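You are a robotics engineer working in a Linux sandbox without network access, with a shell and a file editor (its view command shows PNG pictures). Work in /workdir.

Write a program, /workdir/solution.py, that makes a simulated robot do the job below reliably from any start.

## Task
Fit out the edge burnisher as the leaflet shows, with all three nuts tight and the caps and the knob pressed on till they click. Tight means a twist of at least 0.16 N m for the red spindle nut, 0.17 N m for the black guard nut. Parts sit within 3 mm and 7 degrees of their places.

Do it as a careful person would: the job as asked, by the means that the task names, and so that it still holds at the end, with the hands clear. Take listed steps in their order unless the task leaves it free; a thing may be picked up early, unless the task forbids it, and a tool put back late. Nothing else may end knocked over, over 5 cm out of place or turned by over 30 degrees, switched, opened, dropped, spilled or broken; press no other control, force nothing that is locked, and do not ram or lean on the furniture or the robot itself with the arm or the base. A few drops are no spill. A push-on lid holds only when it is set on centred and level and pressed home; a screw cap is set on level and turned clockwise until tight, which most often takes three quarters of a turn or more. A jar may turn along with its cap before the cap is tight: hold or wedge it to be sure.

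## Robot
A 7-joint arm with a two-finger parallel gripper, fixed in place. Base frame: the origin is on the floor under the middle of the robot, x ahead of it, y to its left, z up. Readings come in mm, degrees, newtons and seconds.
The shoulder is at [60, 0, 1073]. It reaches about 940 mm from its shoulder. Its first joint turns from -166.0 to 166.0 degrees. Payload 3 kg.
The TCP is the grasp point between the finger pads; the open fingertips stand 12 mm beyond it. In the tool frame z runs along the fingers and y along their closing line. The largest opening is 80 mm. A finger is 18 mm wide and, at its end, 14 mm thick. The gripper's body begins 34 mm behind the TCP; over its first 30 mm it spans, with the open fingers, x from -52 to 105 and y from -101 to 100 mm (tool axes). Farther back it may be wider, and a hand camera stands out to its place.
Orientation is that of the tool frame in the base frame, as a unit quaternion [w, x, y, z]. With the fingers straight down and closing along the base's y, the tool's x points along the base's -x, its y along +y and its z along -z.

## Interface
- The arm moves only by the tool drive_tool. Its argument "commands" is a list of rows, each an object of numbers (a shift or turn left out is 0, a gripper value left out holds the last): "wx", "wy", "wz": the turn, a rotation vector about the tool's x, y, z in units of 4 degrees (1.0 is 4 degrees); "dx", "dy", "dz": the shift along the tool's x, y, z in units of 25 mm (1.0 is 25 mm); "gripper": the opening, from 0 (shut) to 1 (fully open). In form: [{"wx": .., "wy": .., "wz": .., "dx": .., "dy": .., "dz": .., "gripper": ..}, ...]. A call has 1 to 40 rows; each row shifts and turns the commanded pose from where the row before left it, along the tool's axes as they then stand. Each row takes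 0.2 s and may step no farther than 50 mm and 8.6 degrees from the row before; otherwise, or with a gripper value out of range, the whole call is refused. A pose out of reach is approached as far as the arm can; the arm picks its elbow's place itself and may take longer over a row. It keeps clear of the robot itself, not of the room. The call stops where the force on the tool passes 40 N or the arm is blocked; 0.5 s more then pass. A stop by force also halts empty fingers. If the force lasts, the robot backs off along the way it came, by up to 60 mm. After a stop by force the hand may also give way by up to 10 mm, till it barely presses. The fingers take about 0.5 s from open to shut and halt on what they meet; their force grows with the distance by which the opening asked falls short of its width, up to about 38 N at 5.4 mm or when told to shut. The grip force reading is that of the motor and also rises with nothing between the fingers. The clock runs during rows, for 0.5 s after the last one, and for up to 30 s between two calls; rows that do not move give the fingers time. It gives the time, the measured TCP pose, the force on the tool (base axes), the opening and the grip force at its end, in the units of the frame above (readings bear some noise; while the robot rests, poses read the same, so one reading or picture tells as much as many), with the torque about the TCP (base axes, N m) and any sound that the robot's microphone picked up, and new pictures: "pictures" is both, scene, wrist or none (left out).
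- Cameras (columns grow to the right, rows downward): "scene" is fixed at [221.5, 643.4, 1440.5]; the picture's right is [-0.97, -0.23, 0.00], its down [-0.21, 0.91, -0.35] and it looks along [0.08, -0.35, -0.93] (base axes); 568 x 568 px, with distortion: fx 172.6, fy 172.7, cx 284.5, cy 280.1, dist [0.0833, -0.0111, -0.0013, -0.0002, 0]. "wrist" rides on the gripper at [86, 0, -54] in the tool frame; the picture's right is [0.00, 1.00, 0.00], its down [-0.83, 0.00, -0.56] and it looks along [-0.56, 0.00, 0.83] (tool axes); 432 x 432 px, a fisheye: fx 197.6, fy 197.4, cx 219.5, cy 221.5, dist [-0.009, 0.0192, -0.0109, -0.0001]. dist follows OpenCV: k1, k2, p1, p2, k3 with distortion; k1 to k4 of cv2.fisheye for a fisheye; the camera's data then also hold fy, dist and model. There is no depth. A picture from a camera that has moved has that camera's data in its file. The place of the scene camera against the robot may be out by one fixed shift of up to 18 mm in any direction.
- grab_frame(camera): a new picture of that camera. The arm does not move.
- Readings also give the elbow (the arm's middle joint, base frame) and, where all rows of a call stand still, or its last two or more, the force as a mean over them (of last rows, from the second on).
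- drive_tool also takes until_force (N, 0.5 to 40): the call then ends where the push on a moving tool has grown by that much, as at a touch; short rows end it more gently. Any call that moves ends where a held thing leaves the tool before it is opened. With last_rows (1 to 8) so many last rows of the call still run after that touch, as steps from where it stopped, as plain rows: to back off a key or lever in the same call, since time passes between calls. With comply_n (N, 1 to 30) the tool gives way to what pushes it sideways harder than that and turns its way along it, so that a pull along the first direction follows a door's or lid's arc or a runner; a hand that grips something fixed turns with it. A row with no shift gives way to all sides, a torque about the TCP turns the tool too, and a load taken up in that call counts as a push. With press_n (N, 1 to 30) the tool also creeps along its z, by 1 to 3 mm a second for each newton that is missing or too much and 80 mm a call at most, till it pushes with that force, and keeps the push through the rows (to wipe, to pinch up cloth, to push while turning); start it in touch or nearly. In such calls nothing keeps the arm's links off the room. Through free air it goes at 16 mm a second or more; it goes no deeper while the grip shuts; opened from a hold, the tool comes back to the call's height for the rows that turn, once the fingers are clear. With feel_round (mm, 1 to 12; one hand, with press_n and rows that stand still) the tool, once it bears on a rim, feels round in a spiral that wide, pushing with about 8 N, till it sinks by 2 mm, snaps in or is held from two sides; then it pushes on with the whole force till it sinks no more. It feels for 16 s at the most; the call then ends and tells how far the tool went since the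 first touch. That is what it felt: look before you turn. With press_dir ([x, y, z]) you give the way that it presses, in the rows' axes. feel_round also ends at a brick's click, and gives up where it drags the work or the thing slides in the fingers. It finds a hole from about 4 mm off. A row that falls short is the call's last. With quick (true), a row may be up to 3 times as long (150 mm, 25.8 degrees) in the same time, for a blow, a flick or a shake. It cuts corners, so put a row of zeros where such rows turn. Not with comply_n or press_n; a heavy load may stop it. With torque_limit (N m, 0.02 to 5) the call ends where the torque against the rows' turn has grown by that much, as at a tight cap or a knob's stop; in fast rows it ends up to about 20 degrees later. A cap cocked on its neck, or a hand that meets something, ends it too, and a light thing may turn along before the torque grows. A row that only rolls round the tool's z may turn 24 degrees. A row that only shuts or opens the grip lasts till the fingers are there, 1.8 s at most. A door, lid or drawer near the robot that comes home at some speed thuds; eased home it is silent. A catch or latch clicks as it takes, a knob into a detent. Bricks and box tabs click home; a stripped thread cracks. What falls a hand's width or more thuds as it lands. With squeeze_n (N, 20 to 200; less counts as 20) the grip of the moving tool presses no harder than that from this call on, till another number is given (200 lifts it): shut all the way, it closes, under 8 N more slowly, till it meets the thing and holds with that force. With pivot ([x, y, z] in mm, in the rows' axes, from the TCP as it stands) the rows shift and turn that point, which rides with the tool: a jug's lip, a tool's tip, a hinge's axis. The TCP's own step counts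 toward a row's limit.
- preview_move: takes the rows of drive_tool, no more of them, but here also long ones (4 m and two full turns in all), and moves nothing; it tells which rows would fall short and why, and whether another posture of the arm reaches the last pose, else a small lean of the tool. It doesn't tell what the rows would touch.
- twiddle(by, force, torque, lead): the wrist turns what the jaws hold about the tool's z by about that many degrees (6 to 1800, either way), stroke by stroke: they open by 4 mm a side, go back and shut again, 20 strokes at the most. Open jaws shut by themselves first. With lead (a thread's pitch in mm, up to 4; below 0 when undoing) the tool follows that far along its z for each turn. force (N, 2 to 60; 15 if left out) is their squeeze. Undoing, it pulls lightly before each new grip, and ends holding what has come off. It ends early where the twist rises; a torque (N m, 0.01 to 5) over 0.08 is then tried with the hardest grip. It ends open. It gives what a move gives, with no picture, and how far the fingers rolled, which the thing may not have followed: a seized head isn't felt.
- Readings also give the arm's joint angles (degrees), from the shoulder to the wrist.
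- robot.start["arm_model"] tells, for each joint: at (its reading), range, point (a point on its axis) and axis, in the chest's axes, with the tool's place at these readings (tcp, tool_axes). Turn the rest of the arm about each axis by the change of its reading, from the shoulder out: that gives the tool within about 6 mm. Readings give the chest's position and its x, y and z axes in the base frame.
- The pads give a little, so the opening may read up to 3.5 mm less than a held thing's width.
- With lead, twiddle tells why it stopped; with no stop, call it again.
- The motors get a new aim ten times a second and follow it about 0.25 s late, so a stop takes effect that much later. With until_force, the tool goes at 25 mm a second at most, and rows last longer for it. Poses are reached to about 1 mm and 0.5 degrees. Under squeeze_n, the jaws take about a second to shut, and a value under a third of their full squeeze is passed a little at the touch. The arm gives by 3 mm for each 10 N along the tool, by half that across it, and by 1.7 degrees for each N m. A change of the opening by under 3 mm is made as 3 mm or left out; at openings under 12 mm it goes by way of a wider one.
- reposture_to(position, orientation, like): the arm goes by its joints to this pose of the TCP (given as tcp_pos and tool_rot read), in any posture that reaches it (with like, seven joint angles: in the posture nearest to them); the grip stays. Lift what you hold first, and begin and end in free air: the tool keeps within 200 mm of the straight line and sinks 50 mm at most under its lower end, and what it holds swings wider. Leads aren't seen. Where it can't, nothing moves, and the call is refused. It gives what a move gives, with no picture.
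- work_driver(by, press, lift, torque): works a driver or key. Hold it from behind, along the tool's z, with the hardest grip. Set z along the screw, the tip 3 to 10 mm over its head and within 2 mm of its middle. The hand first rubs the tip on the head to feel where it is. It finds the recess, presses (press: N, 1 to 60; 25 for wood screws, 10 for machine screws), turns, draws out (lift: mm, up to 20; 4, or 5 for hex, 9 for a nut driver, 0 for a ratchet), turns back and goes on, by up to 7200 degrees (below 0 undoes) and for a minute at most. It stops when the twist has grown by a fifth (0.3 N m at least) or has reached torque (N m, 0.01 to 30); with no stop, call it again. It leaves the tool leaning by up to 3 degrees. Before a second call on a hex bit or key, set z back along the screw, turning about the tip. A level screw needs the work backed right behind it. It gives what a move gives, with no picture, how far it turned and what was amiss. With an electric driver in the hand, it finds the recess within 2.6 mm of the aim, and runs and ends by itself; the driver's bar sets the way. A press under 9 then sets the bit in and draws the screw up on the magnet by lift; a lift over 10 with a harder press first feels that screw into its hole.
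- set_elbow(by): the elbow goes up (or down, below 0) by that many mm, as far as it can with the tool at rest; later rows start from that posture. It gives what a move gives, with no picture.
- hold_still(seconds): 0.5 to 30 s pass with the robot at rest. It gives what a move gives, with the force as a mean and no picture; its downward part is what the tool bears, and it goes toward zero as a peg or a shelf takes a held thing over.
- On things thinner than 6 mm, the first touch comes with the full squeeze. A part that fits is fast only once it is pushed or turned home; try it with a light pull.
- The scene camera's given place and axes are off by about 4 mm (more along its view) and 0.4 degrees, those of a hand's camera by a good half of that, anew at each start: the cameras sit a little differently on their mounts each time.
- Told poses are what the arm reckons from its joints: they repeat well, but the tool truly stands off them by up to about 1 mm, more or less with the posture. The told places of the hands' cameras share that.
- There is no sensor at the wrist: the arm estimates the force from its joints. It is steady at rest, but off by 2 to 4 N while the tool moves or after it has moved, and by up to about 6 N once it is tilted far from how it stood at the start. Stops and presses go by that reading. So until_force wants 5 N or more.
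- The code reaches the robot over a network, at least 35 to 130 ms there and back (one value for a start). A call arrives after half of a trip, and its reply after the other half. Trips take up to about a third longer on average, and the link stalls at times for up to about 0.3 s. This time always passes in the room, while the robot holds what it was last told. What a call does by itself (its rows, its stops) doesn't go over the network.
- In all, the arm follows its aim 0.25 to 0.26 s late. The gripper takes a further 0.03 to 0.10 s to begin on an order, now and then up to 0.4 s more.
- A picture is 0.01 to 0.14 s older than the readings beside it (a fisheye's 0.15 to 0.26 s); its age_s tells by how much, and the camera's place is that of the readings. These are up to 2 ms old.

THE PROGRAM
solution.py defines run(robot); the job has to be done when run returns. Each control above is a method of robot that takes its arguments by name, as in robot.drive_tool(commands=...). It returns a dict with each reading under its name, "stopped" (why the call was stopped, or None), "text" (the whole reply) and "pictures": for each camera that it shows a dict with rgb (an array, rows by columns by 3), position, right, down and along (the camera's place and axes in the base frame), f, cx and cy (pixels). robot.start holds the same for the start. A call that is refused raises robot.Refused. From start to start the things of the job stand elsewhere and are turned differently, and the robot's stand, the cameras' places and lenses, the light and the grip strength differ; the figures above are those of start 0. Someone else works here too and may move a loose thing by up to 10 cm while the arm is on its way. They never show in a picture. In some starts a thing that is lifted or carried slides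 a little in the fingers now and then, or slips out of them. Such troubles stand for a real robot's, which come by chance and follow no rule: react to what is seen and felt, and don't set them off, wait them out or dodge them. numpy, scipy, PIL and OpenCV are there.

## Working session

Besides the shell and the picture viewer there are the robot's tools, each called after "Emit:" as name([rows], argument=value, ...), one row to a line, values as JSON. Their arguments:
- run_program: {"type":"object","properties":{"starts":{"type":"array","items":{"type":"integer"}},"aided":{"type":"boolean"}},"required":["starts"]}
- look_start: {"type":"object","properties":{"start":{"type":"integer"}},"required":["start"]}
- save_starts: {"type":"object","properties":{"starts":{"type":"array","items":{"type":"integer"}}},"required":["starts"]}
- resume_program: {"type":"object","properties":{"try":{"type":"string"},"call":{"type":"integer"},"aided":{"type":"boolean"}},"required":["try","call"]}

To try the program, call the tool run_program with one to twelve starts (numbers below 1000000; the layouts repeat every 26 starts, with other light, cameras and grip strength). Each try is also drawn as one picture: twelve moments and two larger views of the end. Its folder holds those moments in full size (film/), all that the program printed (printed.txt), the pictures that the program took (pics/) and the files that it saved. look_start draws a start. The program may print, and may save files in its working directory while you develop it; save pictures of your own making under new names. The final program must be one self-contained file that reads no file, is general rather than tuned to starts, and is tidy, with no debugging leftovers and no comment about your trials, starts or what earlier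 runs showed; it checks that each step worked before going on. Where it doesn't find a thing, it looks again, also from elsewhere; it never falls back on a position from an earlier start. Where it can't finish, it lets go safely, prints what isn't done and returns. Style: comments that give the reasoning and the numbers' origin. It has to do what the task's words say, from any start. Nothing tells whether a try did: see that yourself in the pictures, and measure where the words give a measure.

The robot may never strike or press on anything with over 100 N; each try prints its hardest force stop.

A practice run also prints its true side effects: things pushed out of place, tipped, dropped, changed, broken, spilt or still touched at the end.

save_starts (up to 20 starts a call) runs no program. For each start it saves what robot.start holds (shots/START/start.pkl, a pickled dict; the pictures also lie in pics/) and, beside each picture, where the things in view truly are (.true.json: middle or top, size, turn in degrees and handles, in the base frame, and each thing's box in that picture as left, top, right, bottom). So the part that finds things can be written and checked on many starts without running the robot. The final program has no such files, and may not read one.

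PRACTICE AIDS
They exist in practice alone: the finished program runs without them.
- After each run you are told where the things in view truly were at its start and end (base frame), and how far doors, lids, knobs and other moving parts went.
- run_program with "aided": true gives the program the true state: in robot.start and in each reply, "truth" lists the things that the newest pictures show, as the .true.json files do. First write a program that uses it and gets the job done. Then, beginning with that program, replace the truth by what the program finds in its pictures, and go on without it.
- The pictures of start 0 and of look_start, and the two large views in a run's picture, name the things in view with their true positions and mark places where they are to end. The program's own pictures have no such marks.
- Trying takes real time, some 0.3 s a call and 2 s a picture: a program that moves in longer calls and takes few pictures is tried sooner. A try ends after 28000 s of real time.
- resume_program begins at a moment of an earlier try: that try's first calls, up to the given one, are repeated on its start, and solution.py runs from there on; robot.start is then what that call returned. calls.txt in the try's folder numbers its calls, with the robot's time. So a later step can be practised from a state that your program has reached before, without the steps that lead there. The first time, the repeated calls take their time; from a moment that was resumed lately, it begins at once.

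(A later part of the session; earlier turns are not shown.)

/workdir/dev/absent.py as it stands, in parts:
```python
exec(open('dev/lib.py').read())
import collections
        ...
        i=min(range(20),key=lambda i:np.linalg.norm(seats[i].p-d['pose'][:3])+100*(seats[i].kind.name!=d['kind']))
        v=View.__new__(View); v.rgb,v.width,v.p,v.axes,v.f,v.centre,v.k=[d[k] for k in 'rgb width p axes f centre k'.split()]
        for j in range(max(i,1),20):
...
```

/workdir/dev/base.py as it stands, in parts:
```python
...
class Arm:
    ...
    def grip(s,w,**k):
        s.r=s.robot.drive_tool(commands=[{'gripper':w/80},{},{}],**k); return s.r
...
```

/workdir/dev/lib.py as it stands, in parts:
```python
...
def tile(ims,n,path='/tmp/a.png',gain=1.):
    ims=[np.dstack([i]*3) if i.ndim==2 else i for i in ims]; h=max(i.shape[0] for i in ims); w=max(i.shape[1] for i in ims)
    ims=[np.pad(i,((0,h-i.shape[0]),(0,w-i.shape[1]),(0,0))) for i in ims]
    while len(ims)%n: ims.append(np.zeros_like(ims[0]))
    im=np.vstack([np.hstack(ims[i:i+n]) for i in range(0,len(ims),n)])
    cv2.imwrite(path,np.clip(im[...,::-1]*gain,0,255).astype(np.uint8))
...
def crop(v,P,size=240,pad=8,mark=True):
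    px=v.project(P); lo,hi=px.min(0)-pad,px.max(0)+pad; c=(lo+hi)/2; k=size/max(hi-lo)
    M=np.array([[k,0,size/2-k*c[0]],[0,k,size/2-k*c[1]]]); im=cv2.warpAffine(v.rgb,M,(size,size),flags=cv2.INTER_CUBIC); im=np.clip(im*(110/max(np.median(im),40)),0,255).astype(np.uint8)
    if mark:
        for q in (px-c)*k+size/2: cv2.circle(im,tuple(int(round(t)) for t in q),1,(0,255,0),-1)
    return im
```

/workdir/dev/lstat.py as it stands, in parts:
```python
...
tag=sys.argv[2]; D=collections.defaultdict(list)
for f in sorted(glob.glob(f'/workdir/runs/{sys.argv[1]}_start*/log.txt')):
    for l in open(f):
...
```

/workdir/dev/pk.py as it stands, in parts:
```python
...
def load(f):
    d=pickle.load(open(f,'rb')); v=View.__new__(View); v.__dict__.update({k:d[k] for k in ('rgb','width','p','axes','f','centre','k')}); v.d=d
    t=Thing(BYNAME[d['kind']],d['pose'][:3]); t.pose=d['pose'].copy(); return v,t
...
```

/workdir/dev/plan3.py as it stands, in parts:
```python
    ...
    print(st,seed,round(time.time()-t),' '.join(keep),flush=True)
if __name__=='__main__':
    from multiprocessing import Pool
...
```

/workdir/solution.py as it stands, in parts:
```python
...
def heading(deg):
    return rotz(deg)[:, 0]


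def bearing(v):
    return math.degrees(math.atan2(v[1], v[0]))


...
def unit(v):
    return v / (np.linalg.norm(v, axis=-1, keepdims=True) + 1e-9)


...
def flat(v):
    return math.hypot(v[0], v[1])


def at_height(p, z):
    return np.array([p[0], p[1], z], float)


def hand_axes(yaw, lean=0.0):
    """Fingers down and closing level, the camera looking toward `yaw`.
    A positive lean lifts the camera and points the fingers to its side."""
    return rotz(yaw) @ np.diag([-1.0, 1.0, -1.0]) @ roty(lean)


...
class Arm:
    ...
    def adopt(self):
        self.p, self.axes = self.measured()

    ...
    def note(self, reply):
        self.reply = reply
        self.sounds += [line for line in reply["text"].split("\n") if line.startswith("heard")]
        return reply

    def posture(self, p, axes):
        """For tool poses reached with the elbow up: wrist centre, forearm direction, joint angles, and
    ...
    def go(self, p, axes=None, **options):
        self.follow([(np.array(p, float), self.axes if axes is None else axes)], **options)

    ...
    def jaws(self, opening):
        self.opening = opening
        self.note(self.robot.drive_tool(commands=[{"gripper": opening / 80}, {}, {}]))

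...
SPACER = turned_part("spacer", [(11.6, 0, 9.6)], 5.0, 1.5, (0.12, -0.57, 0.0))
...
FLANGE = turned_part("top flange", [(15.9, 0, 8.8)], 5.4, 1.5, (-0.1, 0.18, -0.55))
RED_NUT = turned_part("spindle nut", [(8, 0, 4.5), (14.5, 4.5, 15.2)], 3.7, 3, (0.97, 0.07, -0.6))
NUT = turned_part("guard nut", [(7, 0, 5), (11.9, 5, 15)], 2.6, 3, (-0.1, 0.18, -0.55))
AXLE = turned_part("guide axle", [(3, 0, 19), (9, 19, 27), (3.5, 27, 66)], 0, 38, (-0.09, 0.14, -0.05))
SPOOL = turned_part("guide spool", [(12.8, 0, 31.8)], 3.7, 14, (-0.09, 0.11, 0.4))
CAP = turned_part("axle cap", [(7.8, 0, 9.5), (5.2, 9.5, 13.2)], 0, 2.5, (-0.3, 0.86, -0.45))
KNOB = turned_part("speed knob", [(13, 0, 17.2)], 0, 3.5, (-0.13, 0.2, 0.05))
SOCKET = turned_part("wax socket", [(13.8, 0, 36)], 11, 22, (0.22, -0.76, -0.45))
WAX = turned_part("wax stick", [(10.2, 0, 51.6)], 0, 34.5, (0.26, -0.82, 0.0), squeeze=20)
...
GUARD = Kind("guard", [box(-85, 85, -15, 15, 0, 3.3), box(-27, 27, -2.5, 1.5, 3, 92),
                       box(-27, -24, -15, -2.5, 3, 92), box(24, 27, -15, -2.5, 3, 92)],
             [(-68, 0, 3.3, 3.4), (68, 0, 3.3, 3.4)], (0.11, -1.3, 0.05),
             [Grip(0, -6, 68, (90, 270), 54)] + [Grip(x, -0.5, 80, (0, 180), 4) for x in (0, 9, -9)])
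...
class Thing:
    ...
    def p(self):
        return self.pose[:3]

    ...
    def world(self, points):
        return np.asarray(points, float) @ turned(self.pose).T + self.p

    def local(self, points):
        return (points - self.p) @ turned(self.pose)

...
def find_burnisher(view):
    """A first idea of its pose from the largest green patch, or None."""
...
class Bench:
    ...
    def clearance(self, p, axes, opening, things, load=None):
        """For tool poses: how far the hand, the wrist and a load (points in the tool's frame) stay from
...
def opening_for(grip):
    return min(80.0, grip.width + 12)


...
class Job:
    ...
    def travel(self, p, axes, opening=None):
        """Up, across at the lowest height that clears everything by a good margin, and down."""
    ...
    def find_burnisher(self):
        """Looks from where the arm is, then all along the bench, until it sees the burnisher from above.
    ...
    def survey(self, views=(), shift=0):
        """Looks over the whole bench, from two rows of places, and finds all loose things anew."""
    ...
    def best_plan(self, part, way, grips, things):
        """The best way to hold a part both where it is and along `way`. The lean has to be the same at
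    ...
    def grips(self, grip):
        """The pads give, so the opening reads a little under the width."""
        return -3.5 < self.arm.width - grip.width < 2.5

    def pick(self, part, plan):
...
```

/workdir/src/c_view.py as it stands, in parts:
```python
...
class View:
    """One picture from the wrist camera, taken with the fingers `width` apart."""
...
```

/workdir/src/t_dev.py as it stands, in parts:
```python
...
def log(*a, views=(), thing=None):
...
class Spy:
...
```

```bash
cd /workdir; grep -E "turns" runs/036_start*/log.txt | sed -E 's/runs\/036_start//; s/\/log.txt:[0-9]+ c[0-9]+//'; grep -E "TROUBLE|SLID|STUCK|thud|resurvey|STOPPED" runs/036_start*/log.txt | grep -vE "twiddle|it sank" | sed -E 's/runs\/036_start//; s/\/log.txt//' | cut -c1-190
```

```text
19  turns 6.77 SSS-S--SS-S---S-S---SSS z 0.14
19  turns 7.07 --S---S-S---S--------SSS z 0.23
26  turns 6.71 ----S-S----S----S-S-S-S--------SSS z -0.65
26  turns 6.60 --S-----SS---S-SS-S--S-----S-----SSS z 0.29
27  turns 7.01 S-----S-------S-S-----SSS z 0.03
27  turns 5.89 S--SSSS-S-SS--SSSSSS z -0.60
28  turns 7.07 S-----S-S-S-S-S---S--SSS z -0.23
28  turns 7.07 ---------------------SSS z 0.04
30  turns 7.07 ---------------------SSS z -0.00
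30  turns 7.07 ---------------------SSS z 0.06
31  turns 7.07 --------------S------SSS z 0.14
31  turns 7.66 ---------------------SS-SS z -0.15
33  turns 7.07 ---------------------SSS z 0.24
33  turns 7.01 ----------------------SSS z -0.17
34  turns 6.77 -S----------SS--S---SSS z -0.32
34  turns 7.07 --S--S--------SS-----SSS z 0.29
36  turns 6.97 --------------------S-----S-SSS z -0.40
36  turns 6.78 S-----SS-S-SSSS-----SS--S--S-----SS--SSS z 0.15
38  turns 6.69 --------S---------S------SSS z -0.01
38  turns 6.93 -------------SS---S----SSS z -0.13
39  turns 6.75 --S------------------------SSS z -0.11
39  turns 6.61 ------------------------------------SSS z 0.15
40  turns 7.29 --S-------S---S------S-SSS z -0.29
40  turns 6.71 ----S--------------------------SSS z 0.08
19:1504 c657 p071 check 0.31 SLID moved [0.18 0.08 -11.4 0 -0.07 0.05] w 8.00 ERR [-2 2.9 -11.3]
19:1730 c798  TROUBLE speed knob: the hand met something over the speed knob at [387.71 186.75 752.7] [75.29 0.26] [33.8 20.7 -2.1 156.3 8 3.5 -51.5]
19:1775 c830  resurvey 
26:121 c65  TROUBLE dust pan: the fingers did not close on the guide spool at [635.75 587.15 767.71] [-165.07 12.07] [40.3 75.5 13.6 44.9 -24.4 51.5 -138.5]
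26:167 c97  resurvey 
27:182 c96  TROUBLE dust pan: the pan does not go in at [379.1 250.84 771.69] [-0.03 0.19] [40.4 18.6 -1.5 152.6 3.3 9.1 35.8]
31:1524 c687  TROUBLE guide spool: the guide spool has been moved at [662.89 467.29 829.13] [64.96 -0.08] [42.7 56.6 -7.5 67 7.6 56.7 -30.5]
31:1568 c721  resurvey 
33:319 c196  STOPPED drive_tool stopped in row 13: the held thing left the tool; the commanded pose is now the measured one
33:319 c196  heard: thud
33:322 c196  TROUBLE pale wheel: stopped in row 13: the held thing left the tool at [381.8 554 949.5] [-255.46 -0.18] [56.7 23.3 3.4 105.2 -1.4 51.5 -43.9]
33:370 c233  resurvey 
33:399 c245  STOPPED drive_tool stopped in row 5: the held thing left the tool; the commanded pose is now the measured one
33:399 c245  heard: thud
33:400 c245  TROUBLE pale wheel: stopped in row 5: the held thing left the tool at [330.7 687.9 948.6] [85.06 0.24] [70.5 41.7 -2.6 74.9 1.7 63.7 -17.4]
33:451 c284  resurvey 
33:1891 c934  STOPPED drive_tool stopped in row 4: the held thing left the tool; the commanded pose is now the measured one
33:1893 c934  TROUBLE wax stick: stopped in row 4: the held thing left the tool at [692.3 310.8 962.7] [75.21 -0.23] [31.7 33.6 -7.1 86.7 4.8 60 -51.7]
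33:1946 c971  resurvey ['wax stick']
33:2053 c1036  TROUBLE wax stick: no wax stick is in sight at [156.47 580.26 979.88] [45.04 -0.03] [80.5 12.5 0.1 116.4 -0.1 50.9 35.6]
33:2107 c1074  resurvey ['wax stick']
34:383 c227  TROUBLE pale wheel: the pale wheel has been moved at [238.06 506.26 818.55] [-164.93 0.05] [68.6 23.5 1.9 129.5 -2 27.1 -123.2]
34:433 c263  resurvey 
36:195 c114  TROUBLE felt wheel: the felt wheel has been moved at [7.13 759.06 812.71] [-224.97 0.03] [85.3 58.6 13.2 67.2 -13.9 55.7 -34.8]
36:244 c150  resurvey 
36:364 c220  STOPPED drive_tool stopped in row 4: the held thing left the tool; the commanded pose is now the measured one
36:366 c220  TROUBLE dark wheel: stopped in row 4: the held thing left the tool at [461.5 357.1 913.9] [45.08 -12.31] [44.8 8.5 -3 138.3 3 21.1 -5.9]
36:408 c253  resurvey 
38:242 c140  TROUBLE felt wheel: the felt wheel has been moved at [576.63 147.82 812.83] [-269.92 0] [15.5 24.2 0.5 129.4 -0.3 26.4 -74]
38:287 c174  resurvey 
38:1732 c809  TROUBLE axle cap: the hand met something over the axle cap at [548.17 -338.92 751.91] [9.93 -0.01] [-25.6 39.3 -8.5 114.8 12.2 26.8 -53.1]
38:1778 c841  resurvey 
39:154 c78  STOPPED drive_tool stopped in row 3: the held thing left the tool; the commanded pose is now the measured one
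39:155 c78  TROUBLE dust pan: stopped in row 3: the held thing left the tool at [430.9 345.5 790.8] [54.92 0] [54.9 24.8 -10.3 134.6 12 21.4 -20.6]
39:201 c113  resurvey 
39:267 c143  STOPPED drive_tool stopped in row 17: the held thing left the tool; the commanded pose is now the measured one
39:267 c143  heard: thud
39:272 c143  TROUBLE dust pan: stopped in row 17: the held thing left the tool at [297.4 637.7 840] [4.93 -0.23] [81.2 40.4 -13.2 96 11.9 44.7 57.7]
39:318 c178  resurvey 
39:357 c188  TROUBLE dust pan: the hand met something over the dust pan at [186.89 645.43 782.3] [-91.18 0] [77 42.9 2 100.6 -2.7 36.5 -188]
39:406 c222  resurvey 
39:942 c445  STOPPED drive_tool stopped in row 3: the held thing left the tool; the commanded pose is now the measured one
39:943 c445  TROUBLE guard: stopped in row 3: the held thing left the tool at [812.4 456.9 859.4] [40.48 -30.04] [26 69.8 9.4 49.1 -3.9 32 -10.6]
39:989 c478  resurvey 
39:1022 c491  STOPPED drive_tool stopped in row 3: the held thing left the tool; the commanded pose is now the measured one
39:1024 c491  TROUBLE guard: stopped in row 3: the held thing left the tool at [812.6 458.7 860] [-139.43 29.89] [27.9 70.1 6.1 48 0.3 32.7 -192.3]
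39:1074 c524  resurvey 
39:2427 c1167  STOPPED drive_tool stopped in row 3: the held thing left the tool; the commanded pose is now the measured one
39:2428 c1167  TROUBLE wax socket: stopped in row 3: the held thing left the tool at [576.9 184.3 909.7] [64.93 -0.12] [23 13.4 -3.4 127.2 1.6 39.5 -46.5]
39:2473 c1200  resurvey 
39:2486 c1207  TROUBLE wax socket: the wax socket has been moved at [540.93 226.35 833.21] [74.93 -0] [29.4 20.7 -3.9 131 3 28.3 -51.8]
39:2528 c1239  resurvey 
39:2542 c1246  TROUBLE wax socket: the wax socket has been moved at [544.7 228.92 833.09] [75.02 -0.05] [36.1 21.6 -10.1 130.1 7.9 28.7 -55.3]
39:2586 c1278  resurvey 
39:2604 c1285  TROUBLE wax socket: the wax socket has been moved at [549.25 224.4 833.09] [65.04 0.11] [39.7 22.3 -14.2 129.4 10.5 29.5 -47.8]
39:2650 c1319  resurvey 
39:2666 c1327  TROUBLE wax socket: the hand met something over the wax socket at [549.51 222.78 779.8] [64.91 0.11] [22.5 29.1 1.7 128.2 -2.5 22.8 -38.5]
39:2708 c1359  resurvey 
39:2731 c1367  TROUBLE wax socket: the hand met something over the wax socket at [547.31 223.7 779.8] [64.99 -0.03] [25.5 29 -0.7 128.3 1.2 22.8 -41.1]
```

```bash
cd /workdir; awk '/== wax stick/{f=1} f' runs/036_start33/log.txt | cut -c1-200; echo; awk '/== wax socket/{f=1} f' runs/036_start39/log.txt | cut -c1-200 | head -30
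```

```text
1873 c922  == wax stick
1880 c925 p100 look wax stick share 0.60 colour 0.97 moved [-0.04 0.15 0 0 0 0] ERR [0.3 -0.2 -0.2]
1885 c929 p101 near 0.43 0.81 ERR [0.3 -0.2 -0.2]
1890 c932 p102 grip 0.41 z 740.03 w 19.90 lean 0 score 18.50 9.50 ERR [-0.7 -0.2 -0.2]
1891 c934  STOPPED drive_tool stopped in row 4: the held thing left the tool; the commanded pose is now the measured one
1893 c934  TROUBLE wax stick: stopped in row 4: the held thing left the tool at [692.3 310.8 962.7] [75.21 -0.23] [31.7 33.6 -7.1 86.7 4.8 60 -51.7]
1893 c934  == wax stick
1946 c971  resurvey ['wax stick']
1961 c974 p103 height 0.00 0.14 1.09 ERR [-355.7 242.5 60.5]
2053 c1036  TROUBLE wax stick: no wax stick is in sight at [156.47 580.26 979.88] [45.04 -0.03] [80.5 12.5 0.1 116.4 -0.1 50.9 35.6]
2053 c1036  == wax stick
2107 c1074  resurvey ['wax stick']
2120 c1077 p104 height 0.00 0.17 1.00 ERR [-356.1 242.3 60.5]
2120 c1078 p105 height 0.00 0.14 0.92 ERR [-356.3 242.3 60.6]

2410 c1155  == wax socket
2416 c1158 p112 look wax socket share 0.60 colour 0.98 moved [-0.91 -0.54 0 0 0 0] ERR [-0.4 -0.4 0]
2420 c1162 p113 near 0.70 0.46 ERR [-0.4 -0.4 0]
2425 c1165 p114 grip 0.58 z 740.71 w 28.10 lean 0 score 18.50 8.50 ERR [1 -0.4 0.7]
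2427 c1167  STOPPED drive_tool stopped in row 3: the held thing left the tool; the commanded pose is now the measured one
2428 c1167  TROUBLE wax socket: stopped in row 3: the held thing left the tool at [576.9 184.3 909.7] [64.93 -0.12] [23 13.4 -3.4 127.2 1.6 39.5 -46.5]
2428 c1167  == wax socket
2473 c1200  resurvey 
2482 c1203 p115 look wax socket share 0.20 colour 1.03 moved [0.23 -0.19 0 0 0 0] ERR [-1.1 5.4 4]
2486 c1207 p116 near 0.05 1.16 ERR [-1.1 5.4 4]
2486 c1207  TROUBLE wax socket: the wax socket has been moved at [540.93 226.35 833.21] [74.93 -0] [29.4 20.7 -3.9 131 3 28.3 -51.8]
2486 c1207  == wax socket
2528 c1239  resurvey 
2538 c1242 p117 look wax socket share 0.20 colour 0.85 moved [3.54 2.04 0 0 0 0] ERR [2.6 7.9 4]
2542 c1246 p118 near 0.03 1.09 ERR [2.6 7.9 4]
2542 c1246  TROUBLE wax socket: the wax socket has been moved at [544.7 228.92 833.09] [75.02 -0.05] [36.1 21.6 -10.1 130.1 7.9 28.7 -55.3]
2542 c1246  == wax socket
2586 c1278  resurvey 
2599 c1281 p119 look wax socket share 0.15 colour 0.76 moved [2.16 3.74 0 0 0 0] ERR [7.2 3.4 4]
2604 c1285 p120 near 0.04 1.01 ERR [7.2 3.4 4]
2604 c1285  TROUBLE wax socket: the wax socket has been moved at [549.25 224.4 833.09] [65.04 0.11] [39.7 22.3 -14.2 129.4 10.5 29.5 -47.8]
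2604 c1285  == wax socket
2650 c1319  resurvey 
2658 c1322 p121 look wax socket share 0.14 colour 0.87 moved [6.15 6.49 0 0 0 0] ERR [7.5 1.8 4]
2663 c1326 p122 near 0.11 1.00 ERR [7.5 1.8 4]
2666 c1327  TROUBLE wax socket: the hand met something over the wax socket at [549.51 222.78 779.8] [64.91 0.11] [22.5 29.1 1.7 128.2 -2.5 22.8 -38.5]
2666 c1327  == wax socket
2708 c1359  resurvey 
2723 c1362 p123 look wax socket share 0.17 colour 0.82 moved [3.15 3.26 0 0 0 0] ERR [8.3 2.7 4]
2727 c1366 p124 near 0.09 1.05 ERR [8.3 2.7 4]
```

```bash
cd /workdir; grep -h "twists" runs/027_start*/log.txt | cut -c1-110; echo; tail -12 runs/029_start6/solution.py; head -c 1500 runs/029_start6/log.txt; echo; tail -14 runs/031_start6/solution.py; head -c 1200 runs/031_start6/log.txt
```

```text
1145 c532  twists 11.00 0.13 [0.03 0.33 0.33 0.32 0.1 0.29 0.41 0.31]
1195 c555  twists 1.22 0.00 [0.34 0.25 0.4 0.57]
1519 c694  twists 7.03 0.06 [0.06 0 0.12 -0.07 0.26 0.41 0.24 0.35]
1015 c493  twists 7.11 0.06 [0.01 0.01 0.16 0.01 0.43 0.35 0.67 0.43]
1301 c619  twists 6.94 0.04 [0.04 0.06 -0.07 0.05 0.33 0.27 0.29 0.19]
1017 c462  twists 7.00 0.05 [-0.03 0.09 -0.02 0.01 0.29 0.33 0.42 0.24]
1500 c704  twists 11.04 0.10 [0.24 0.11 0.15 0.11 0.19 0.16 0.3 0.23]
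976 c481  twists 7.03 0.10 [-0.17 -0.19 -0.01 0.07 0.14 0.26 0.37 0.22]
1370 c651  twists 11.00 0.09 [-0.06 0.15 0.09 0.17 0.16 0.18 0.18 0.13]
1508 c712  twists 3.97 0.08 [0.25 0.11 0.19 -0.16 0.2 0.14 0.22 0.32]
1064 c509  twists 9.33 0.06 [0.25 0.13 0.08 0.17 0.21 0.15 0.21 0.28]
1389 c679  twists 7.29 0.09 [-0.02 0.41 0.06 0.07 0.24 0.22 0.27 0.22]
1028 c505  twists 7.94 0.11 [0.05 0.1 0.42 -0.02 0.28 0.3 0.34 0.34]
1372 c657  twists 9.17 0.12 [0.05 0.33 0.24 0 0.2 0.51 0.2 0.3]
1043 c504  twists 9.17 0.10 [0.29 0.07 -0.14 0.21 0.27 0.16 0.19 0.28]
1305 c624  twists 7.03 0.07 [0 -0.01 -0.16 0.02 0.31 0.32 0.22 0.27]
1053 c487  twists 11.00 0.08 [0.05 0.06 -0.03 0 0.05 0 -0.1 0.1]
1217 c556  twists 4.58 0.04 [0.1 0.16 0.18 0.17 0.21 0.21 0.16 0.26]
1510 c688  twists 7.64 0.07 [0.01 -0.02 0.26 0.12 0.15 0.13 0.36 0.3]

    r=robot.drive_tool(commands=[{"gripper":0},{},{}],squeeze_n=200); print('first',r['stopped'],r['gripper_width'])
    modes={'fast':[{"gripper":0},{},{}],
           'step':[{"gripper":(W+4)/80},{},{"gripper":(W+1)/80},{},{"gripper":(W-2)/80},{},{"gripper":0},{},{}]}
    rng=np.random.default_rng(0); y=0
    for name,rows in modes.items():
        out=[];ts=[]
        for i in range(90):
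            d=(-1)**i*rng.uniform(.6,2.2)
            a=robot.drive_tool(commands=[{"gripper":(W+12)/80},{},{"dy":d/25-y},{}]); y=d/25*0.0
            r=robot.drive_tool(commands=rows); ts.append(r['time']-a['time'])
            if r['stopped']: out.append((round(d,1),r['stopped'][11:13],r['stopped'].split('limit at')[-1][:5]))
        print(name,out,np.mean(ts).round(2),r['gripper_width'],r['grasp_force'],r['tcp_pos'])

def run(robot):
    robot.start['arm_model']={'point':[[60,0,0]]}
    arm=Arm(robot); p=arm.p-0.5*UP; ax=arm.axes; arm.opening=36
    f=open('log.txt','w')
    for i in range(34):
        arm.follow([(p + 0.5 * UP, ax)], rest=True)
        r=robot.grab_frame(camera='wrist')
        t=[(t['centre'],t.get('yaw')) for t in r['truth'] if 'guard nut' in t['name'] and abs(t['centre'][2]-815)<15]
        T0=arm.reply['wrist_torque'][2]
        arm.jaws(0, squeeze_n=36); T1=arm.reply['wrist_torque'][2]; w=arm.width
        arm.follow([(p, rotz(-110) @ ax)])
        T2=arm.reply['wrist_torque'][2]; F=arm.reply['contact_force']; w2=arm.width
        arm.jaws(33); T3=arm.reply['wrist_torque'][2]
        print(i,len(r['truth']),t,T0,T1,T2,T3,'tw',round(T2-T3,2),w,w2,F,arm.reply['contact_force'],file=f,flush=True)
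0 16 [] -0.25 -0.24 0.03 -0.06 tw 0.09 24.2 24.2 [0.5, -2.7, -0.5] [1.1, -2.6, -0.9]
1 16 [] -0.16 -0.18 0.02 -0.04 tw 0.06 23.8 23.8 [2.2, 1.2, -0.8] [1.7, -0.8, -0.8]
2 16 [] -0.23 -0.23 0.01 0.05 tw -0.04 24.0 24.0 [1.1, -0.8, -0.3] [0.6, -1.1, 0.0]
3 16 [] -0.2 -0.2 -0.08 0.0 tw -0.08 24.2 24.2 [1.4, 0.9, -1.2] [1.1, -0.9, -1.1]
4 16 [] -0.01 0.0 -0.11 -0.03 tw -0.08 23.8 23.8 [1.3, -0.3, -0.7] [0.6, -1.0, -0.2]
5 16 [] -0.28 -0.29 0.01 -0.14 tw 0.15 24.2 24.2 [2.5, 0.1, 0.7] [0.8, -2.5, -0.1]
6 16 [] -0.08 -0.13 -0.17 -0.06 tw -0.11 24.2 24.2 [2.8, -0.2, -1.5] [0.7, -0.6, -1.4]
7 16 [] -0.23 -0.26 -0.04 -0.1 tw 0.06 23.8 23.8 [4.0, -0.3, -0.3] [1.6, -2.6, -1.7]
8 16 [] -0.24 -0.3 -0.13 -0.05 tw -0.08 24.2 24.2 [3.3, 1.5, -1.3] [0.8, -1.4, -0.5]
9 16 [] -0.25 -0.21 -0.18 -0.08 tw -0.1 24.2 24.2 [1.1, 0.1, -0.7] [1.3, -0.5, -0.3]
10 16 [] -0.18 -0.18 0.05 0.03 tw 0.02 23.8 23.8 [3.9, 1.0, -0.4] [0.9, -0.9, -0.6]
11 16 [] -0.18 -0.18 -0.16 -0.17 tw 0.01 24.2 24.2 [3.8, 2.4, 0.3] [0.6, -0.9, 0.4]
12 16 [] -0.15 -0.13 -0.19 -0.05 tw -0.14 24.2 24.2 [3.2, 1.7, -0.8] [1.1, -1.1, -1.4]
13 16 [] -0.26 -0.33 0.14 0.15 tw -0.01 23.8 23.8 [3.7, 0.4, -1.5] [0.5, -2.7, -1.5]
14 16 [] -0.13 head: cannot open 'runs/029_start6/log.txt' for reading: No such file or directory
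```

```bash
cd /workdir; cat > dev/t_drop.py <<'EOF'

def save(name, views, **more):
    pickle.dump(dict(V=[dict(rgb=v.rgb, width=v.width, p=v.p, axes=v.axes, f=v.f, centre=v.centre, k=v.k) for v in views], **more), open(name, 'wb'))
def run(robot):
    global JOB, LOG
    LOG = open('log.txt', 'w'); JOB = job = Job(Spy(robot)); arm = job.arm
    job.survey(job.find_burnisher()); log('found', len(job.bench.loose))
    rng = np.random.default_rng(int(abs(job.burnisher.p[0] * 100)))
    kinds = [RED_NUT, NUT, NUT, AXLE, AXLE, SPOOL, SPOOL, CAP, CAP, KNOB, SOCKET, WAX, SPACER, FLANGE, GUARD]
    for kind in kinds:
        try:
            part = next(t for t in job.bench.loose if t.kind is kind)
            plan = job.best_plan(part, [], kind.grips[:1], job.bench.things)
            if plan.score < 0: log('skip', kind.name); job.bench.loose.remove(part); job.bench.fixed.append(part); continue
            job.pick(part, plan)
            up = at_height(arm.p, 930 + plan.grip.tips)
            rows = [r[0] for r in arm.rows([(up, arm.axes)] * 2)]
            mode = rng.random() < 0.35
            goal = up
            if mode:
                way = job.burnisher.world([job.burnisher.local(up)[0] - 300 * np.sign(job.burnisher.local(up)[0]), job.burnisher.local(up)[1], 0])
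                goal = up + 88 * unit(at_height(way - up, 0))
                rows = [r[0] for r in arm.rows([(up, arm.axes)] * 2 + [(goal, arm.axes)])]
                rows[-2]['gripper'] = opening_for(plan.grip) / 80
            else:
                rows[max(0, len(rows) - 2 - rng.integers(2))]['gripper'] = opening_for(plan.grip) / 80
            arm.note(arm.robot.drive_tool(commands=rows + [{}] * 5)); arm.opening = opening_for(plan.grip); arm.adopt(); job.held = None
            job.look()
            c = sorted((flat(np.array(t[1]) - part.p), t) for t in TRUTH if t[1] and kind.name.split()[-1] in t[0] and (kind.name.split()[0] in t[0]))
            log('DROP', kind.name, 'moving' if mode else 'rising', part.p, c and f'{c[0][0]:.0f} {c[0][1]}')
        except Trouble as t:
            log('TROUBLE', kind.name, t)
            if part in job.bench.loose: job.bench.loose.remove(part)
            job.held = None; arm.jaws(60); arm.go(at_height(arm.p, 950))
    views, truths = [], []
    look = job.look
    def spy():
        views.append(look()); truths.extend(TRUTH); return views[-1]
    job.look = spy; job.survey(); job.look = look
    truth = {(t[0], tuple(np.round(np.array(t[1]) / 4))): t for t in truths if t[1]}
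    save('survey.pkl', views, truth=list(truth.values()), fixed=[(t.kind.name, t.pose) for t in job.bench.fixed])
    for i, t in enumerate(truth.values()):
        if any(k.name.split()[-1] in t[0] for k in kinds) and 730 < t[1][2] < 800:
            close, out = [], bearing(np.array(t[1]) - arm.shoulder)
            for yaw in (-70, 30, 130):
                axes = hand_axes(out + yaw); p = at_height(np.array(t[1]) - 10 * heading(out + yaw), 860)
                if arm.posture(p, axes)[3] > 2 and job.bench.clearance(p[None], axes[None], 80, job.bench.things)[0] > 20:
                    with suppress(Trouble):
                        job.travel(p, axes, 80.0); close.append(job.look())
            if close: save(f'close{i:02d}.pkl', close, truth=t)
EOF
cat src/[a-s]_*.py src/t_dev.py dev/t_drop.py > solution.py; python3 -c "import solution"
```

```text
(no output)
```

Emit:
run_program(starts=[27,28,31,33,38], aided=true)

```text
start 27: the program ran to its end; ended at 752 s after 419 calls; force stops 0; side effects: none; picture: runs/037_start27/film.png
truly, at the start (base frame, mm): steel drive collar middle [453.0, 457.0, 745.0], turned -9.0 degrees; white felt wheel middle [387.0, 357.0, 748.0], turned 62.0 degrees; brass wheel spacer middle [414.0, 635.0, 745.0], turned 96.0 degrees; dark wide-groove wheel middle [379.0, 559.0, 751.0], turned -151.0 degrees; pale three-groove wheel middle [428.0, 767.0, 751.0], turned -160.0 degrees; black top flange middle [645.0, 430.0, 744.0], turned 49.0 degrees; grey dust pan middle [528.0, 624.0, 757.0], turned -12.0 degrees; yellow guard middle [733.0, -17.0, 786.0], turned -127.0 degrees; steel guide axle middle [340.0, 275.0, 773.0], turned 93.0 degrees; white guide spool middle [603.0, -161.0, 756.0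], turned 15.0 degrees; steel guide axle middle [471.0, -116.0, 773.0], turned -104.0 degrees; white guide spool middle [432.0, 50.0, 756.0], turned -121.0 degrees; brass wax socket middle [626.0, -76.0, 758.0], turned 126.0 degrees; orange wax stick middle [341.0, 77.0, 766.0], turned 45.0 degrees; red spindle nut middle [700.0, 577.0, 747.0], turned 95.0 degrees; blue axle cap middle [615.0, 47.0, 746.0], turned -43.0 degrees
truly, at the end (base frame, mm): white felt wheel middle [387.0, 357.0, 748.0], turned 62.0 degrees; yellow guard middle [695.0, 32.0, 755.0], turned -125.0 degrees; steel guide axle middle [351.0, 345.0, 748.0], turned -165.0 degrees; white guide spool middle [604.0, -159.0, 756.0], turned 15.0 degrees; steel guide axle middle [471.0, -115.0, 773.0], turned -103.0 degrees; white guide spool middle [434.0, 52.0, 756.0], turned -121.0 degrees; brass wax socket middle [747.0, -78.0, 754.0], turned 74.0 degrees; orange wax stick middle [372.0, 102.0, 750.0], turned 130.0 degrees; red spindle nut middle [699.0, 578.0, 747.0], turned 95.0 degrees; blue axle cap middle [388.0, 83.0, 748.0], turned -101.0 degrees; black guard nut middle [737.0, 164.0, 747.0], turned -7.0 degrees; blue axle cap middle [431.0, -100.0, 746.0], turned 163.0 degrees; black guard nut middle [680.0, -178.0, 753.0], turned 54.0 degrees; grey speed knob middle [342.0, 163.0, 748.0], turned -150.0 degrees; axle block middle [545.0, -15.0, 753.0], turned -90.0 degrees

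start 28: the program ran to its end; ended at 727 s after 407 calls; force stops 0; side effects: none; picture: runs/037_start28/film.png
truly, at the start (base frame, mm): steel drive collar middle [345.0, -49.0, 745.0], turned -72.0 degrees; white felt wheel middle [379.0, 338.0, 748.0], turned 145.0 degrees; brass wheel spacer middle [380.0, 28.0, 745.0], turned 26.0 degrees; dark wide-groove wheel middle [340.0, 452.0, 751.0], turned 45.0 degrees; pale three-groove wheel middle [365.0, 582.0, 751.0], turned 147.0 degrees; black top flange middle [613.0, 277.0, 744.0], turned 82.0 degrees; grey dust pan middle [498.0, 423.0, 757.0], turned 153.0 degrees; yellow guard middle [609.0, -162.0, 786.0], turned 52.0 degrees; steel guide axle middle [680.0, 52.0, 773.0], turned -15.0 degrees; white guide spool middle [482.0, -456.0, 756.0], turned 6.0 degrees; steel guide axle middle [304.0, 96.0, 773.0], turned -74.0 degrees; white guide spool middle [540.0, -382.0, 756.0], turned 11.0 degrees; brass wax socket middle [329.0, 169.0, 758.0], turned -31.0 degrees; orange wax stick middle [292.0, -326.0, 766.0], turned 13.0 degrees; red spindle nut middle [385.0, 127.0, 747.0], turned -43.0 degrees; blue axle cap middle [396.0, -102.0, 746.0], turned -82.0 degrees
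truly, at the end (base frame, mm): steel drive collar middle [345.0, -49.0, 745.0], turned -72.0 degrees; white felt wheel middle [379.0, 338.0, 748.0], turned 145.0 degrees; brass wheel spacer middle [382.0, 27.0, 745.0], turned 26.0 degrees; dark wide-groove wheel middle [340.0, 452.0, 751.0], turned 45.0 degrees; pale three-groove wheel middle [365.0, 582.0, 751.0], turned 147.0 degrees; black top flange middle [613.0, 274.0, 744.0], turned 82.0 degrees; grey dust pan middle [498.0, 423.0, 757.0], turned 153.0 degrees; yellow guard middle [666.0, -202.0, 755.0], turned 53.0 degrees; steel guide axle middle [682.0, 50.0, 773.0], turned -15.0 degrees; white guide spool middle [485.0, -459.0, 756.0], turned 5.0 degrees; steel guide axle middle [305.0, 96.0, 773.0], turned -73.0 degrees; white guide spool middle [536.0, -427.0, 752.0], turned 178.0 degrees; brass wax socket middle [351.0, 177.0, 754.0], turned -72.0 degrees; orange wax stick middle [284.0, -279.0, 750.0], turned 15.0 degrees; red spindle nut middle [388.0, 212.0, 747.0], turned -41.0 degrees; blue axle cap middle [398.0, -93.0, 746.0], turned -82.0 degrees

start 31: the program ran to its end; ended at 676 s after 395 calls; force stops 0; side effects: none; picture: runs/037_start31/film.png
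truly, at the start (base frame, mm): steel drive collar middle [275.0, 364.0, 745.0], turned 161.0 degrees; white felt wheel middle [299.0, 511.0, 748.0], turned 144.0 degrees; brass wheel spacer middle [144.0, 641.0, 745.0], turned 16.0 degrees; dark wide-groove wheel middle [555.0, 544.0, 751.0], turned -8.0 degrees; pale three-groove wheel middle [268.0, 832.0, 751.0], turned -24.0 degrees; black top flange middle [323.0, 429.0, 744.0], turned -1.0 degrees; grey dust pan middle [376.0, 696.0, 757.0], turned 96.0 degrees; yellow guard middle [829.0, 150.0, 786.0], turned 129.0 degrees; steel guide axle middle [622.0, 498.0, 773.0], turned 147.0 degrees; white guide spool middle [375.0, 250.0, 756.0], turned 43.0 degrees; steel guide axle middle [571.0, 245.0, 773.0], turned 20.0 degrees; white guide spool middle [663.0, 467.0, 756.0], turned 67.0 degrees; brass wax socket middle [335.0, 566.0, 758.0], turned -131.0 degrees; orange wax stick middle [701.0, 110.0, 766.0], turned -100.0 degrees; red spindle nut middle [203.0, 543.0, 747.0], turned -48.0 degrees; blue axle cap middle [633.0, 52.0, 746.0], turned 128.0 degrees
truly, at the end (base frame, mm): steel drive collar middle [275.0, 364.0, 745.0], turned 161.0 degrees; white felt wheel middle [299.0, 511.0, 748.0], turned 144.0 degrees; brass wheel spacer middle [143.0, 640.0, 745.0], turned 17.0 degrees; dark wide-groove wheel middle [555.0, 544.0, 751.0], turned -8.0 degrees; pale three-groove wheel middle [268.0, 832.0, 751.0], turned -24.0 degrees; black top flange middle [325.0, 422.0, 744.0], turned 0.0 degrees; grey dust pan middle [376.0, 696.0, 757.0], turned 96.0 degrees; yellow guard middle [844.0, 142.0, 786.0], turned 131.0 degrees; steel guide axle middle [598.0, 554.0, 748.0], turned -142.0 degrees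; white guide spool middle [377.0, 250.0, 756.0], turned 45.0 degrees; steel guide axle middle [411.0, 312.0, 748.0], turned 96.0 degrees; white guide spool middle [663.0, 467.0, 756.0], turned 67.0 degrees; brass wax socket middle [302.0, 555.0, 754.0], turned -73.0 degrees; orange wax stick middle [733.0, 125.0, 750.0], turned -67.0 degrees; red spindle nut middle [203.0, 544.0, 747.0], turned -48.0 degrees; blue axle cap middle [518.0, 107.0, 748.0], turned -110.0 degrees

start 33: the program ran to its end; ended at 718 s after 415 calls; force stops 0; side effects: none; picture: runs/037_start33/film.png
truly, at the start (base frame, mm): steel drive collar middle [462.0, 241.0, 745.0], turned 5.0 degrees; white felt wheel middle [40.0, 717.0, 748.0], turned 162.0 degrees; brass wheel spacer middle [179.0, 472.0, 745.0], turned -117.0 degrees; dark wide-groove wheel middle [450.0, 699.0, 751.0], turned -92.0 degrees; pale three-groove wheel middle [140.0, 697.0, 751.0], turned 169.0 degrees; black top flange middle [343.0, 726.0, 744.0], turned 94.0 degrees; grey dust pan middle [202.0, 553.0, 757.0], turned 42.0 degrees; yellow guard middle [690.0, 441.0, 786.0], turned 163.0 degrees; steel guide axle middle [600.0, 225.0, 780.0], turned -152.0 degrees; white guide spool middle [568.0, 143.0, 756.0], turned 77.0 degrees; steel guide axle middle [833.0, 317.0, 773.0], turned -15.0 degrees; white guide spool middle [502.0, 287.0, 756.0], turned -56.0 degrees; brass wax socket middle [257.0, 382.0, 758.0], turned -59.0 degrees; orange wax stick middle [691.0, 310.0, 766.0], turned -54.0 degrees; red spindle nut middle [567.0, 541.0, 747.0], turned 68.0 degrees; blue axle cap middle [770.0, 164.0, 746.0], turned 170.0 degrees
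truly, at the end (base frame, mm): steel drive collar middle [462.0, 241.0, 745.0], turned 5.0 degrees; white felt wheel middle [40.0, 717.0, 748.0], turned 162.0 degrees; brass wheel spacer middle [181.0, 473.0, 745.0], turned -117.0 degrees; dark wide-groove wheel middle [450.0, 699.0, 751.0], turned -92.0 degrees; pale three-groove wheel middle [140.0, 697.0, 751.0], turned 169.0 degrees; black top flange middle [354.0, 712.0, 744.0], turned 94.0 degrees; grey dust pan middle [202.0, 553.0, 757.0], turned 42.0 degrees; yellow guard middle [690.0, 445.0, 786.0], turned 165.0 degrees; steel guide axle middle [516.0, 189.0, 748.0], turned 73.0 degrees; white guide spool middle [621.0, 135.0, 756.0], turned 63.0 degrees; steel guide axle middle [834.0, 319.0, 773.0], turned -13.0 degrees; white guide spool middle [504.0, 284.0, 756.0], turned -56.0 degrees; brass wax socket middle [277.0, 396.0, 754.0], turned -52.0 degrees; orange wax stick middle [705.0, 346.0, 750.0], turned -20.0 degrees; red spindle nut middle [568.0, 541.0, 747.0], turned 68.0 degrees; blue axle cap middle [752.0, 161.0, 746.0], turned 35.0 degrees

start 38: the program ran to its end; ended at 695 s after 412 calls; force stops 0; side effects: none; picture: runs/037_start38/film.png
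truly, at the start (base frame, mm): steel drive collar middle [581.0, 297.0, 745.0], turned -147.0 degrees; white felt wheel middle [578.0, 148.0, 748.0], turned 92.0 degrees; brass wheel spacer middle [509.0, 281.0, 745.0], turned 136.0 degrees; dark wide-groove wheel middle [747.0, 162.0, 751.0], turned 84.0 degrees; pale three-groove wheel middle [661.0, 394.0, 751.0], turned -59.0 degrees; black top flange middle [542.0, 219.0, 744.0], turned 140.0 degrees; grey dust pan middle [771.0, 253.0, 757.0], turned 93.0 degrees; yellow guard middle [607.0, -512.0, 786.0], turned -23.0 degrees; steel guide axle middle [774.0, -297.0, 773.0], turned -92.0 degrees; white guide spool middle [487.0, -155.0, 756.0], turned -7.0 degrees; steel guide axle middle [514.0, -388.0, 773.0], turned -64.0 degrees; white guide spool middle [746.0, -236.0, 756.0], turned 33.0 degrees; brass wax socket middle [565.0, -54.0, 758.0], turned -8.0 degrees; orange wax stick middle [640.0, -251.0, 766.0], turned 160.0 degrees; red spindle nut middle [819.0, 28.0, 747.0], turned -57.0 degrees; blue axle cap middle [595.0, -185.0, 746.0], turned -44.0 degrees
truly, at the end (base frame, mm): steel drive collar middle [581.0, 297.0, 745.0], turned -147.0 degrees; white felt wheel middle [578.0, 148.0, 748.0], turned 92.0 degrees; brass wheel spacer middle [509.0, 271.0, 745.0], turned 136.0 degrees; pale three-groove wheel middle [661.0, 394.0, 751.0], turned -59.0 degrees; black top flange middle [539.0, 223.0, 744.0], turned 140.0 degrees; grey dust pan middle [771.0, 253.0, 757.0], turned 93.0 degrees; yellow guard middle [602.0, -510.0, 786.0], turned -23.0 degrees; steel guide axle middle [777.0, -298.0, 773.0], turned -92.0 degrees; white guide spool middle [498.0, -90.0, 752.0], turned -32.0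 degrees; steel guide axle middle [516.0, -389.0, 773.0], turned -64.0 degrees; white guide spool middle [744.0, -236.0, 756.0], turned 32.0 degrees; brass wax socket middle [605.0, -78.0, 758.0], turned -168.0 degrees; orange wax stick middle [638.0, -241.0, 766.0], turned 160.0 degrees; red spindle nut middle [819.0, 29.0, 747.0], turned -56.0 degrees; blue axle cap middle [604.0, -186.0, 746.0], turned -44.0 degrees; black guard nut middle [506.0, -494.0, 747.0], turned 159.0 degrees
```

```bash
cd /workdir; grep -hE "DROP|skip|TROUBLE|Error" runs/037_start*/log.txt | sed -E 's/^[0-9]+ c[0-9]+ +//; s/DROP //; s/\[[-0-9. ]+\] //' | sort | cut -c1-130; cat > dev/drops.py <<'EOF'
exec(open('dev/lib.py').read())
def mk(d):
    v=View.__new__(View); v.rgb,v.width,v.p,v.axes,v.f,v.centre,v.k=[d[k] for k in 'rgb width p axes f centre k'.split()]; v.told=(v.p,v.axes); return v
if __name__=='__main__':
    ims=[]
    for f in sorted(glob.glob('runs/037_*/close*.pkl')):
        d=pickle.load(open(f,'rb')); t=d['truth']
        if not any(w in t[0] for w in sys.argv[1:]): continue
        for v in d['V'][:2]:
            r=max(t[3])/2+2; im=crop(mk(v),np.array(t[1])+r*np.array([[1,0,0],[-1,0,0],[0,1,0],[0,-1,0]]),120,4,False).copy()
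            cv2.putText(im,f[14:16]+':'+f[-6:-4]+' '+str(round(t[1][2]-740)),(2,10),0,.35,(255,255,0)); ims.append(im)
    tile(ims,12)
EOF
dev/py dev/drops.py nut cap knob socket
```

```text
TROUBLE axle cap the hand met something over the axle cap
TROUBLE axle cap the hand met something over the axle cap
TROUBLE guide spool the hand met something over the guide spool
TROUBLE spindle nut the fingers did not close on the spindle nut
axle cap moving 10 ('blue axle cap', [398.0, -93.0, 746.0], -82.0, [16.0, 16.0, 13.0])
axle cap moving 163 ('blue axle cap', [604.0, -186.0, 746.0], -44.0, [16.0, 16.0, 13.0])
axle cap moving 164 ('blue axle cap', [396.0, -102.0, 746.0], -82.0, [16.0, 16.0, 13.0])
axle cap moving 230 ('blue axle cap', [388.0, 83.0, 748.0], -101.0, [16.0, 16.0, 13.0])
axle cap rising 10 ('blue axle cap', [604.0, -186.0, 746.0], -44.0, [16.0, 16.0, 13.0])
axle cap rising 127 ('blue axle cap', [518.0, 107.0, 748.0], -110.0, [16.0, 16.0, 13.0])
axle cap rising 19 ('blue axle cap', [752.0, 161.0, 746.0], 35.0, [16.0, 16.0, 13.0])
axle cap rising 261 ('blue axle cap', [633.0, 52.0, 746.0], 128.0, [16.0, 16.0, 13.0])
guard nut moving 523 ('black guard nut', [650.0, 143.0, 747.0], -7.0, [25.0, 25.0, 15.0])
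guard nut rising 349 ('black guard nut', [737.0, 164.0, 747.0], -7.0, [25.0, 25.0, 15.0])
guard nut rising []
guard nut rising []
guard nut rising []
guard nut rising []
guard nut rising []
guard nut rising []
guard nut rising []
guard nut rising []
guard rising 17 ('yellow guard', [844.0, 142.0, 786.0], 131.0, [170.0, 30.0, 92.0])
guard rising 4 ('yellow guard', [690.0, 445.0, 786.0], 165.0, [170.0, 30.0, 92.0])
guard rising 5 ('yellow guard', [602.0, -510.0, 786.0], -23.0, [170.0, 30.0, 92.0])
guard rising 61 ('yellow guard', [695.0, 32.0, 755.0], -125.0, [170.0, 30.0, 92.0])
guard rising 69 ('yellow guard', [666.0, -202.0, 755.0], 53.0, [170.0, 30.0, 92.0])
guide axle moving 173 ('steel guide axle', [411.0, 312.0, 748.0], 96.0, [18.0, 18.0, 67.0])
guide axle rising 1 ('steel guide axle', [305.0, 96.0, 773.0], -73.0, [18.0, 18.0, 67.0])
guide axle rising 2 ('steel guide axle', [472.0, -115.0, 773.0], -104.0, [18.0, 18.0, 67.0])
guide axle rising 2 ('steel guide axle', [516.0, -389.0, 773.0], -64.0, [18.0, 18.0, 67.0])
guide axle rising 3 ('steel guide axle', [623.0, 500.0, 773.0], 146.0, [18.0, 18.0, 67.0])
guide axle rising 3 ('steel guide axle', [682.0, 50.0, 773.0], -15.0, [18.0, 18.0, 67.0])
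guide axle rising 4 ('steel guide axle', [342.0, 278.0, 773.0], 93.0, [18.0, 18.0, 67.0])
guide axle rising 4 ('steel guide axle', [777.0, -298.0, 773.0], -92.0, [18.0, 18.0, 67.0])
guide axle rising 4 ('steel guide axle', [834.0, 319.0, 773.0], -13.0, [18.0, 18.0, 67.0])
guide axle rising 85 ('steel guide axle', [523.0, 188.0, 748.0], 79.0, [18.0, 18.0, 67.0])
guide spool moving 1 ('white guide spool', [604.0, -159.0, 756.0], 15.0, [26.0, 25.0, 32.0])
guide spool moving 2 ('white guide spool', [570.0, 145.0, 756.0], 78.0, [26.0, 25.0, 32.0])
guide spool moving 3 ('white guide spool', [504.0, 284.0, 756.0], -56.0, [26.0, 25.0, 32.0])
guide spool moving 66 ('white guide spool', [498.0, -90.0, 752.0], -32.0, [26.0, 25.0, 32.0])
guide spool rising 2 ('white guide spool', [744.0, -236.0, 756.0], 32.0, [26.0, 25.0, 32.0])
guide spool rising 3 ('white guide spool', [377.0, 250.0, 756.0], 45.0, [26.0, 25.0, 32.0])
guide spool rising 3 ('white guide spool', [434.0, 52.0, 756.0], -121.0, [26.0, 25.0, 32.0])
guide spool rising 44 ('white guide spool', [536.0, -427.0, 752.0], 178.0, [26.0, 25.0, 32.0])
guide spool rising 5 ('white guide spool', [485.0, -459.0, 756.0], 5.0, [26.0, 25.0, 32.0])
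spacer moving 11 ('brass wheel spacer', [509.0, 271.0, 745.0], 136.0, [24.0, 23.0, 10.0])
spacer moving 2 ('brass wheel spacer', [181.0, 473.0, 745.0], -117.0, [24.0, 23.0, 10.0])
spacer rising 2 ('brass wheel spacer', [143.0, 640.0, 745.0], 17.0, [24.0, 23.0, 10.0])
spacer rising 2 ('brass wheel spacer', [382.0, 27.0, 745.0], 26.0, [24.0, 23.0, 10.0])
spacer rising 2 ('brass wheel spacer', [412.0, 635.0, 745.0], 97.0, [24.0, 23.0, 10.0])
speed knob moving []
speed knob moving []
speed knob rising []
speed knob rising []
speed knob rising []
spindle nut rising 1 ('red spindle nut', [203.0, 544.0, 747.0], -48.0, [30.0, 30.0, 15.0])
spindle nut rising 1 ('red spindle nut', [568.0, 541.0, 747.0], 68.0, [30.0, 30.0, 15.0])
spindle nut rising 1 ('red spindle nut', [699.0, 578.0, 747.0], 95.0, [30.0, 30.0, 15.0])
spindle nut rising 1 ('red spindle nut', [819.0, 29.0, 747.0], -56.0, [30.0, 30.0, 15.0])
top flange moving 17 ('black top flange', [354.0, 712.0, 744.0], 94.0, [32.0, 32.0, 9.0])
top flange moving 3 ('black top flange', [613.0, 274.0, 744.0], 82.0, [32.0, 32.0, 9.0])
top flange moving 7 ('black top flange', [325.0, 422.0, 744.0], 0.0, [32.0, 32.0, 9.0])
top flange rising 4 ('black top flange', [539.0, 223.0, 744.0], 140.0, [32.0, 32.0, 9.0])
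top flange rising 8 ('black top flange', [648.0, 439.0, 744.0], 49.0, [32.0, 32.0, 9.0])
wax socket rising 121 ('brass wax socket', [747.0, -78.0, 754.0], 74.0, [28.0, 28.0, 36.0])
wax socket rising 24 ('brass wax socket', [351.0, 177.0, 754.0], -72.0, [28.0, 28.0, 36.0])
wax socket rising 25 ('brass wax socket', [277.0, 396.0, 754.0], -52.0, [28.0, 28.0, 36.0])
wax socket rising 35 ('brass wax socket', [302.0, 555.0, 754.0], -73.0, [28.0, 28.0, 36.0])
wax socket rising 47 ('brass wax socket', [605.0, -78.0, 758.0], -168.0, [28.0, 28.0, 36.0])
wax stick moving 10 ('orange wax stick', [638.0, -241.0, 766.0], 160.0, [21.0, 21.0, 52.0])
wax stick moving 48 ('orange wax stick', [284.0, -279.0, 750.0], 15.0, [21.0, 21.0, 52.0])
wax stick rising 35 ('orange wax stick', [733.0, 125.0, 750.0], -67.0, [21.0, 21.0, 52.0])
wax stick rising 39 ('orange wax stick', [372.0, 102.0, 750.0], 130.0, [21.0, 21.0, 52.0])
wax stick rising 39 ('orange wax stick', [705.0, 346.0, 750.0], -20.0, [21.0, 21.0, 52.0])
```

View /tmp/a.png

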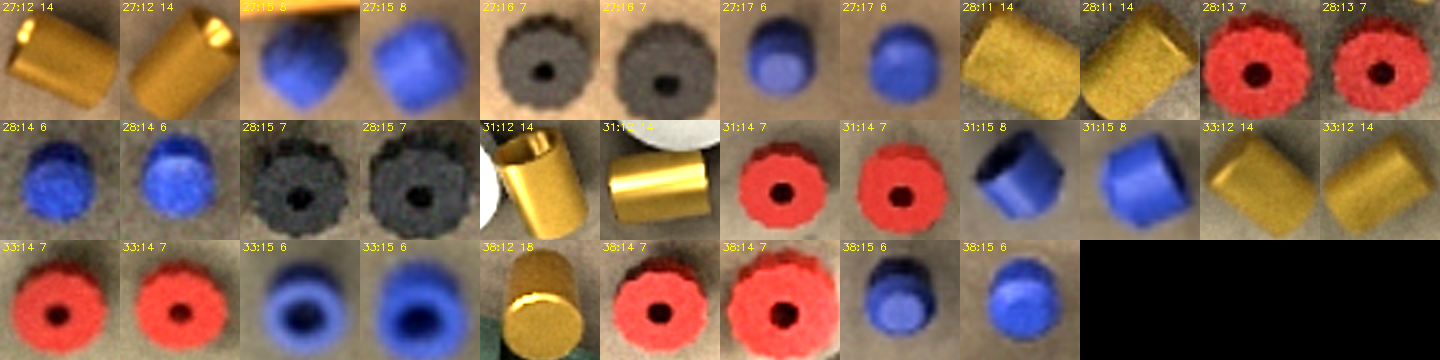

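```bash
cd /workdir; sed -i "s/if not any(w in t\[0\] for w in sys.argv\[1:\]): continue/if not any(w in t[0] for w in sys.argv[1:]) or abs(t[1][2]-740-t[3][2]\/2)<1.2: continue/; s/d\['V'\]\[:2\]/d['V'][:3]/" dev/drops.py; dev/py dev/drops.py guide yellow stick nut knob
```

```text
(no output)
```

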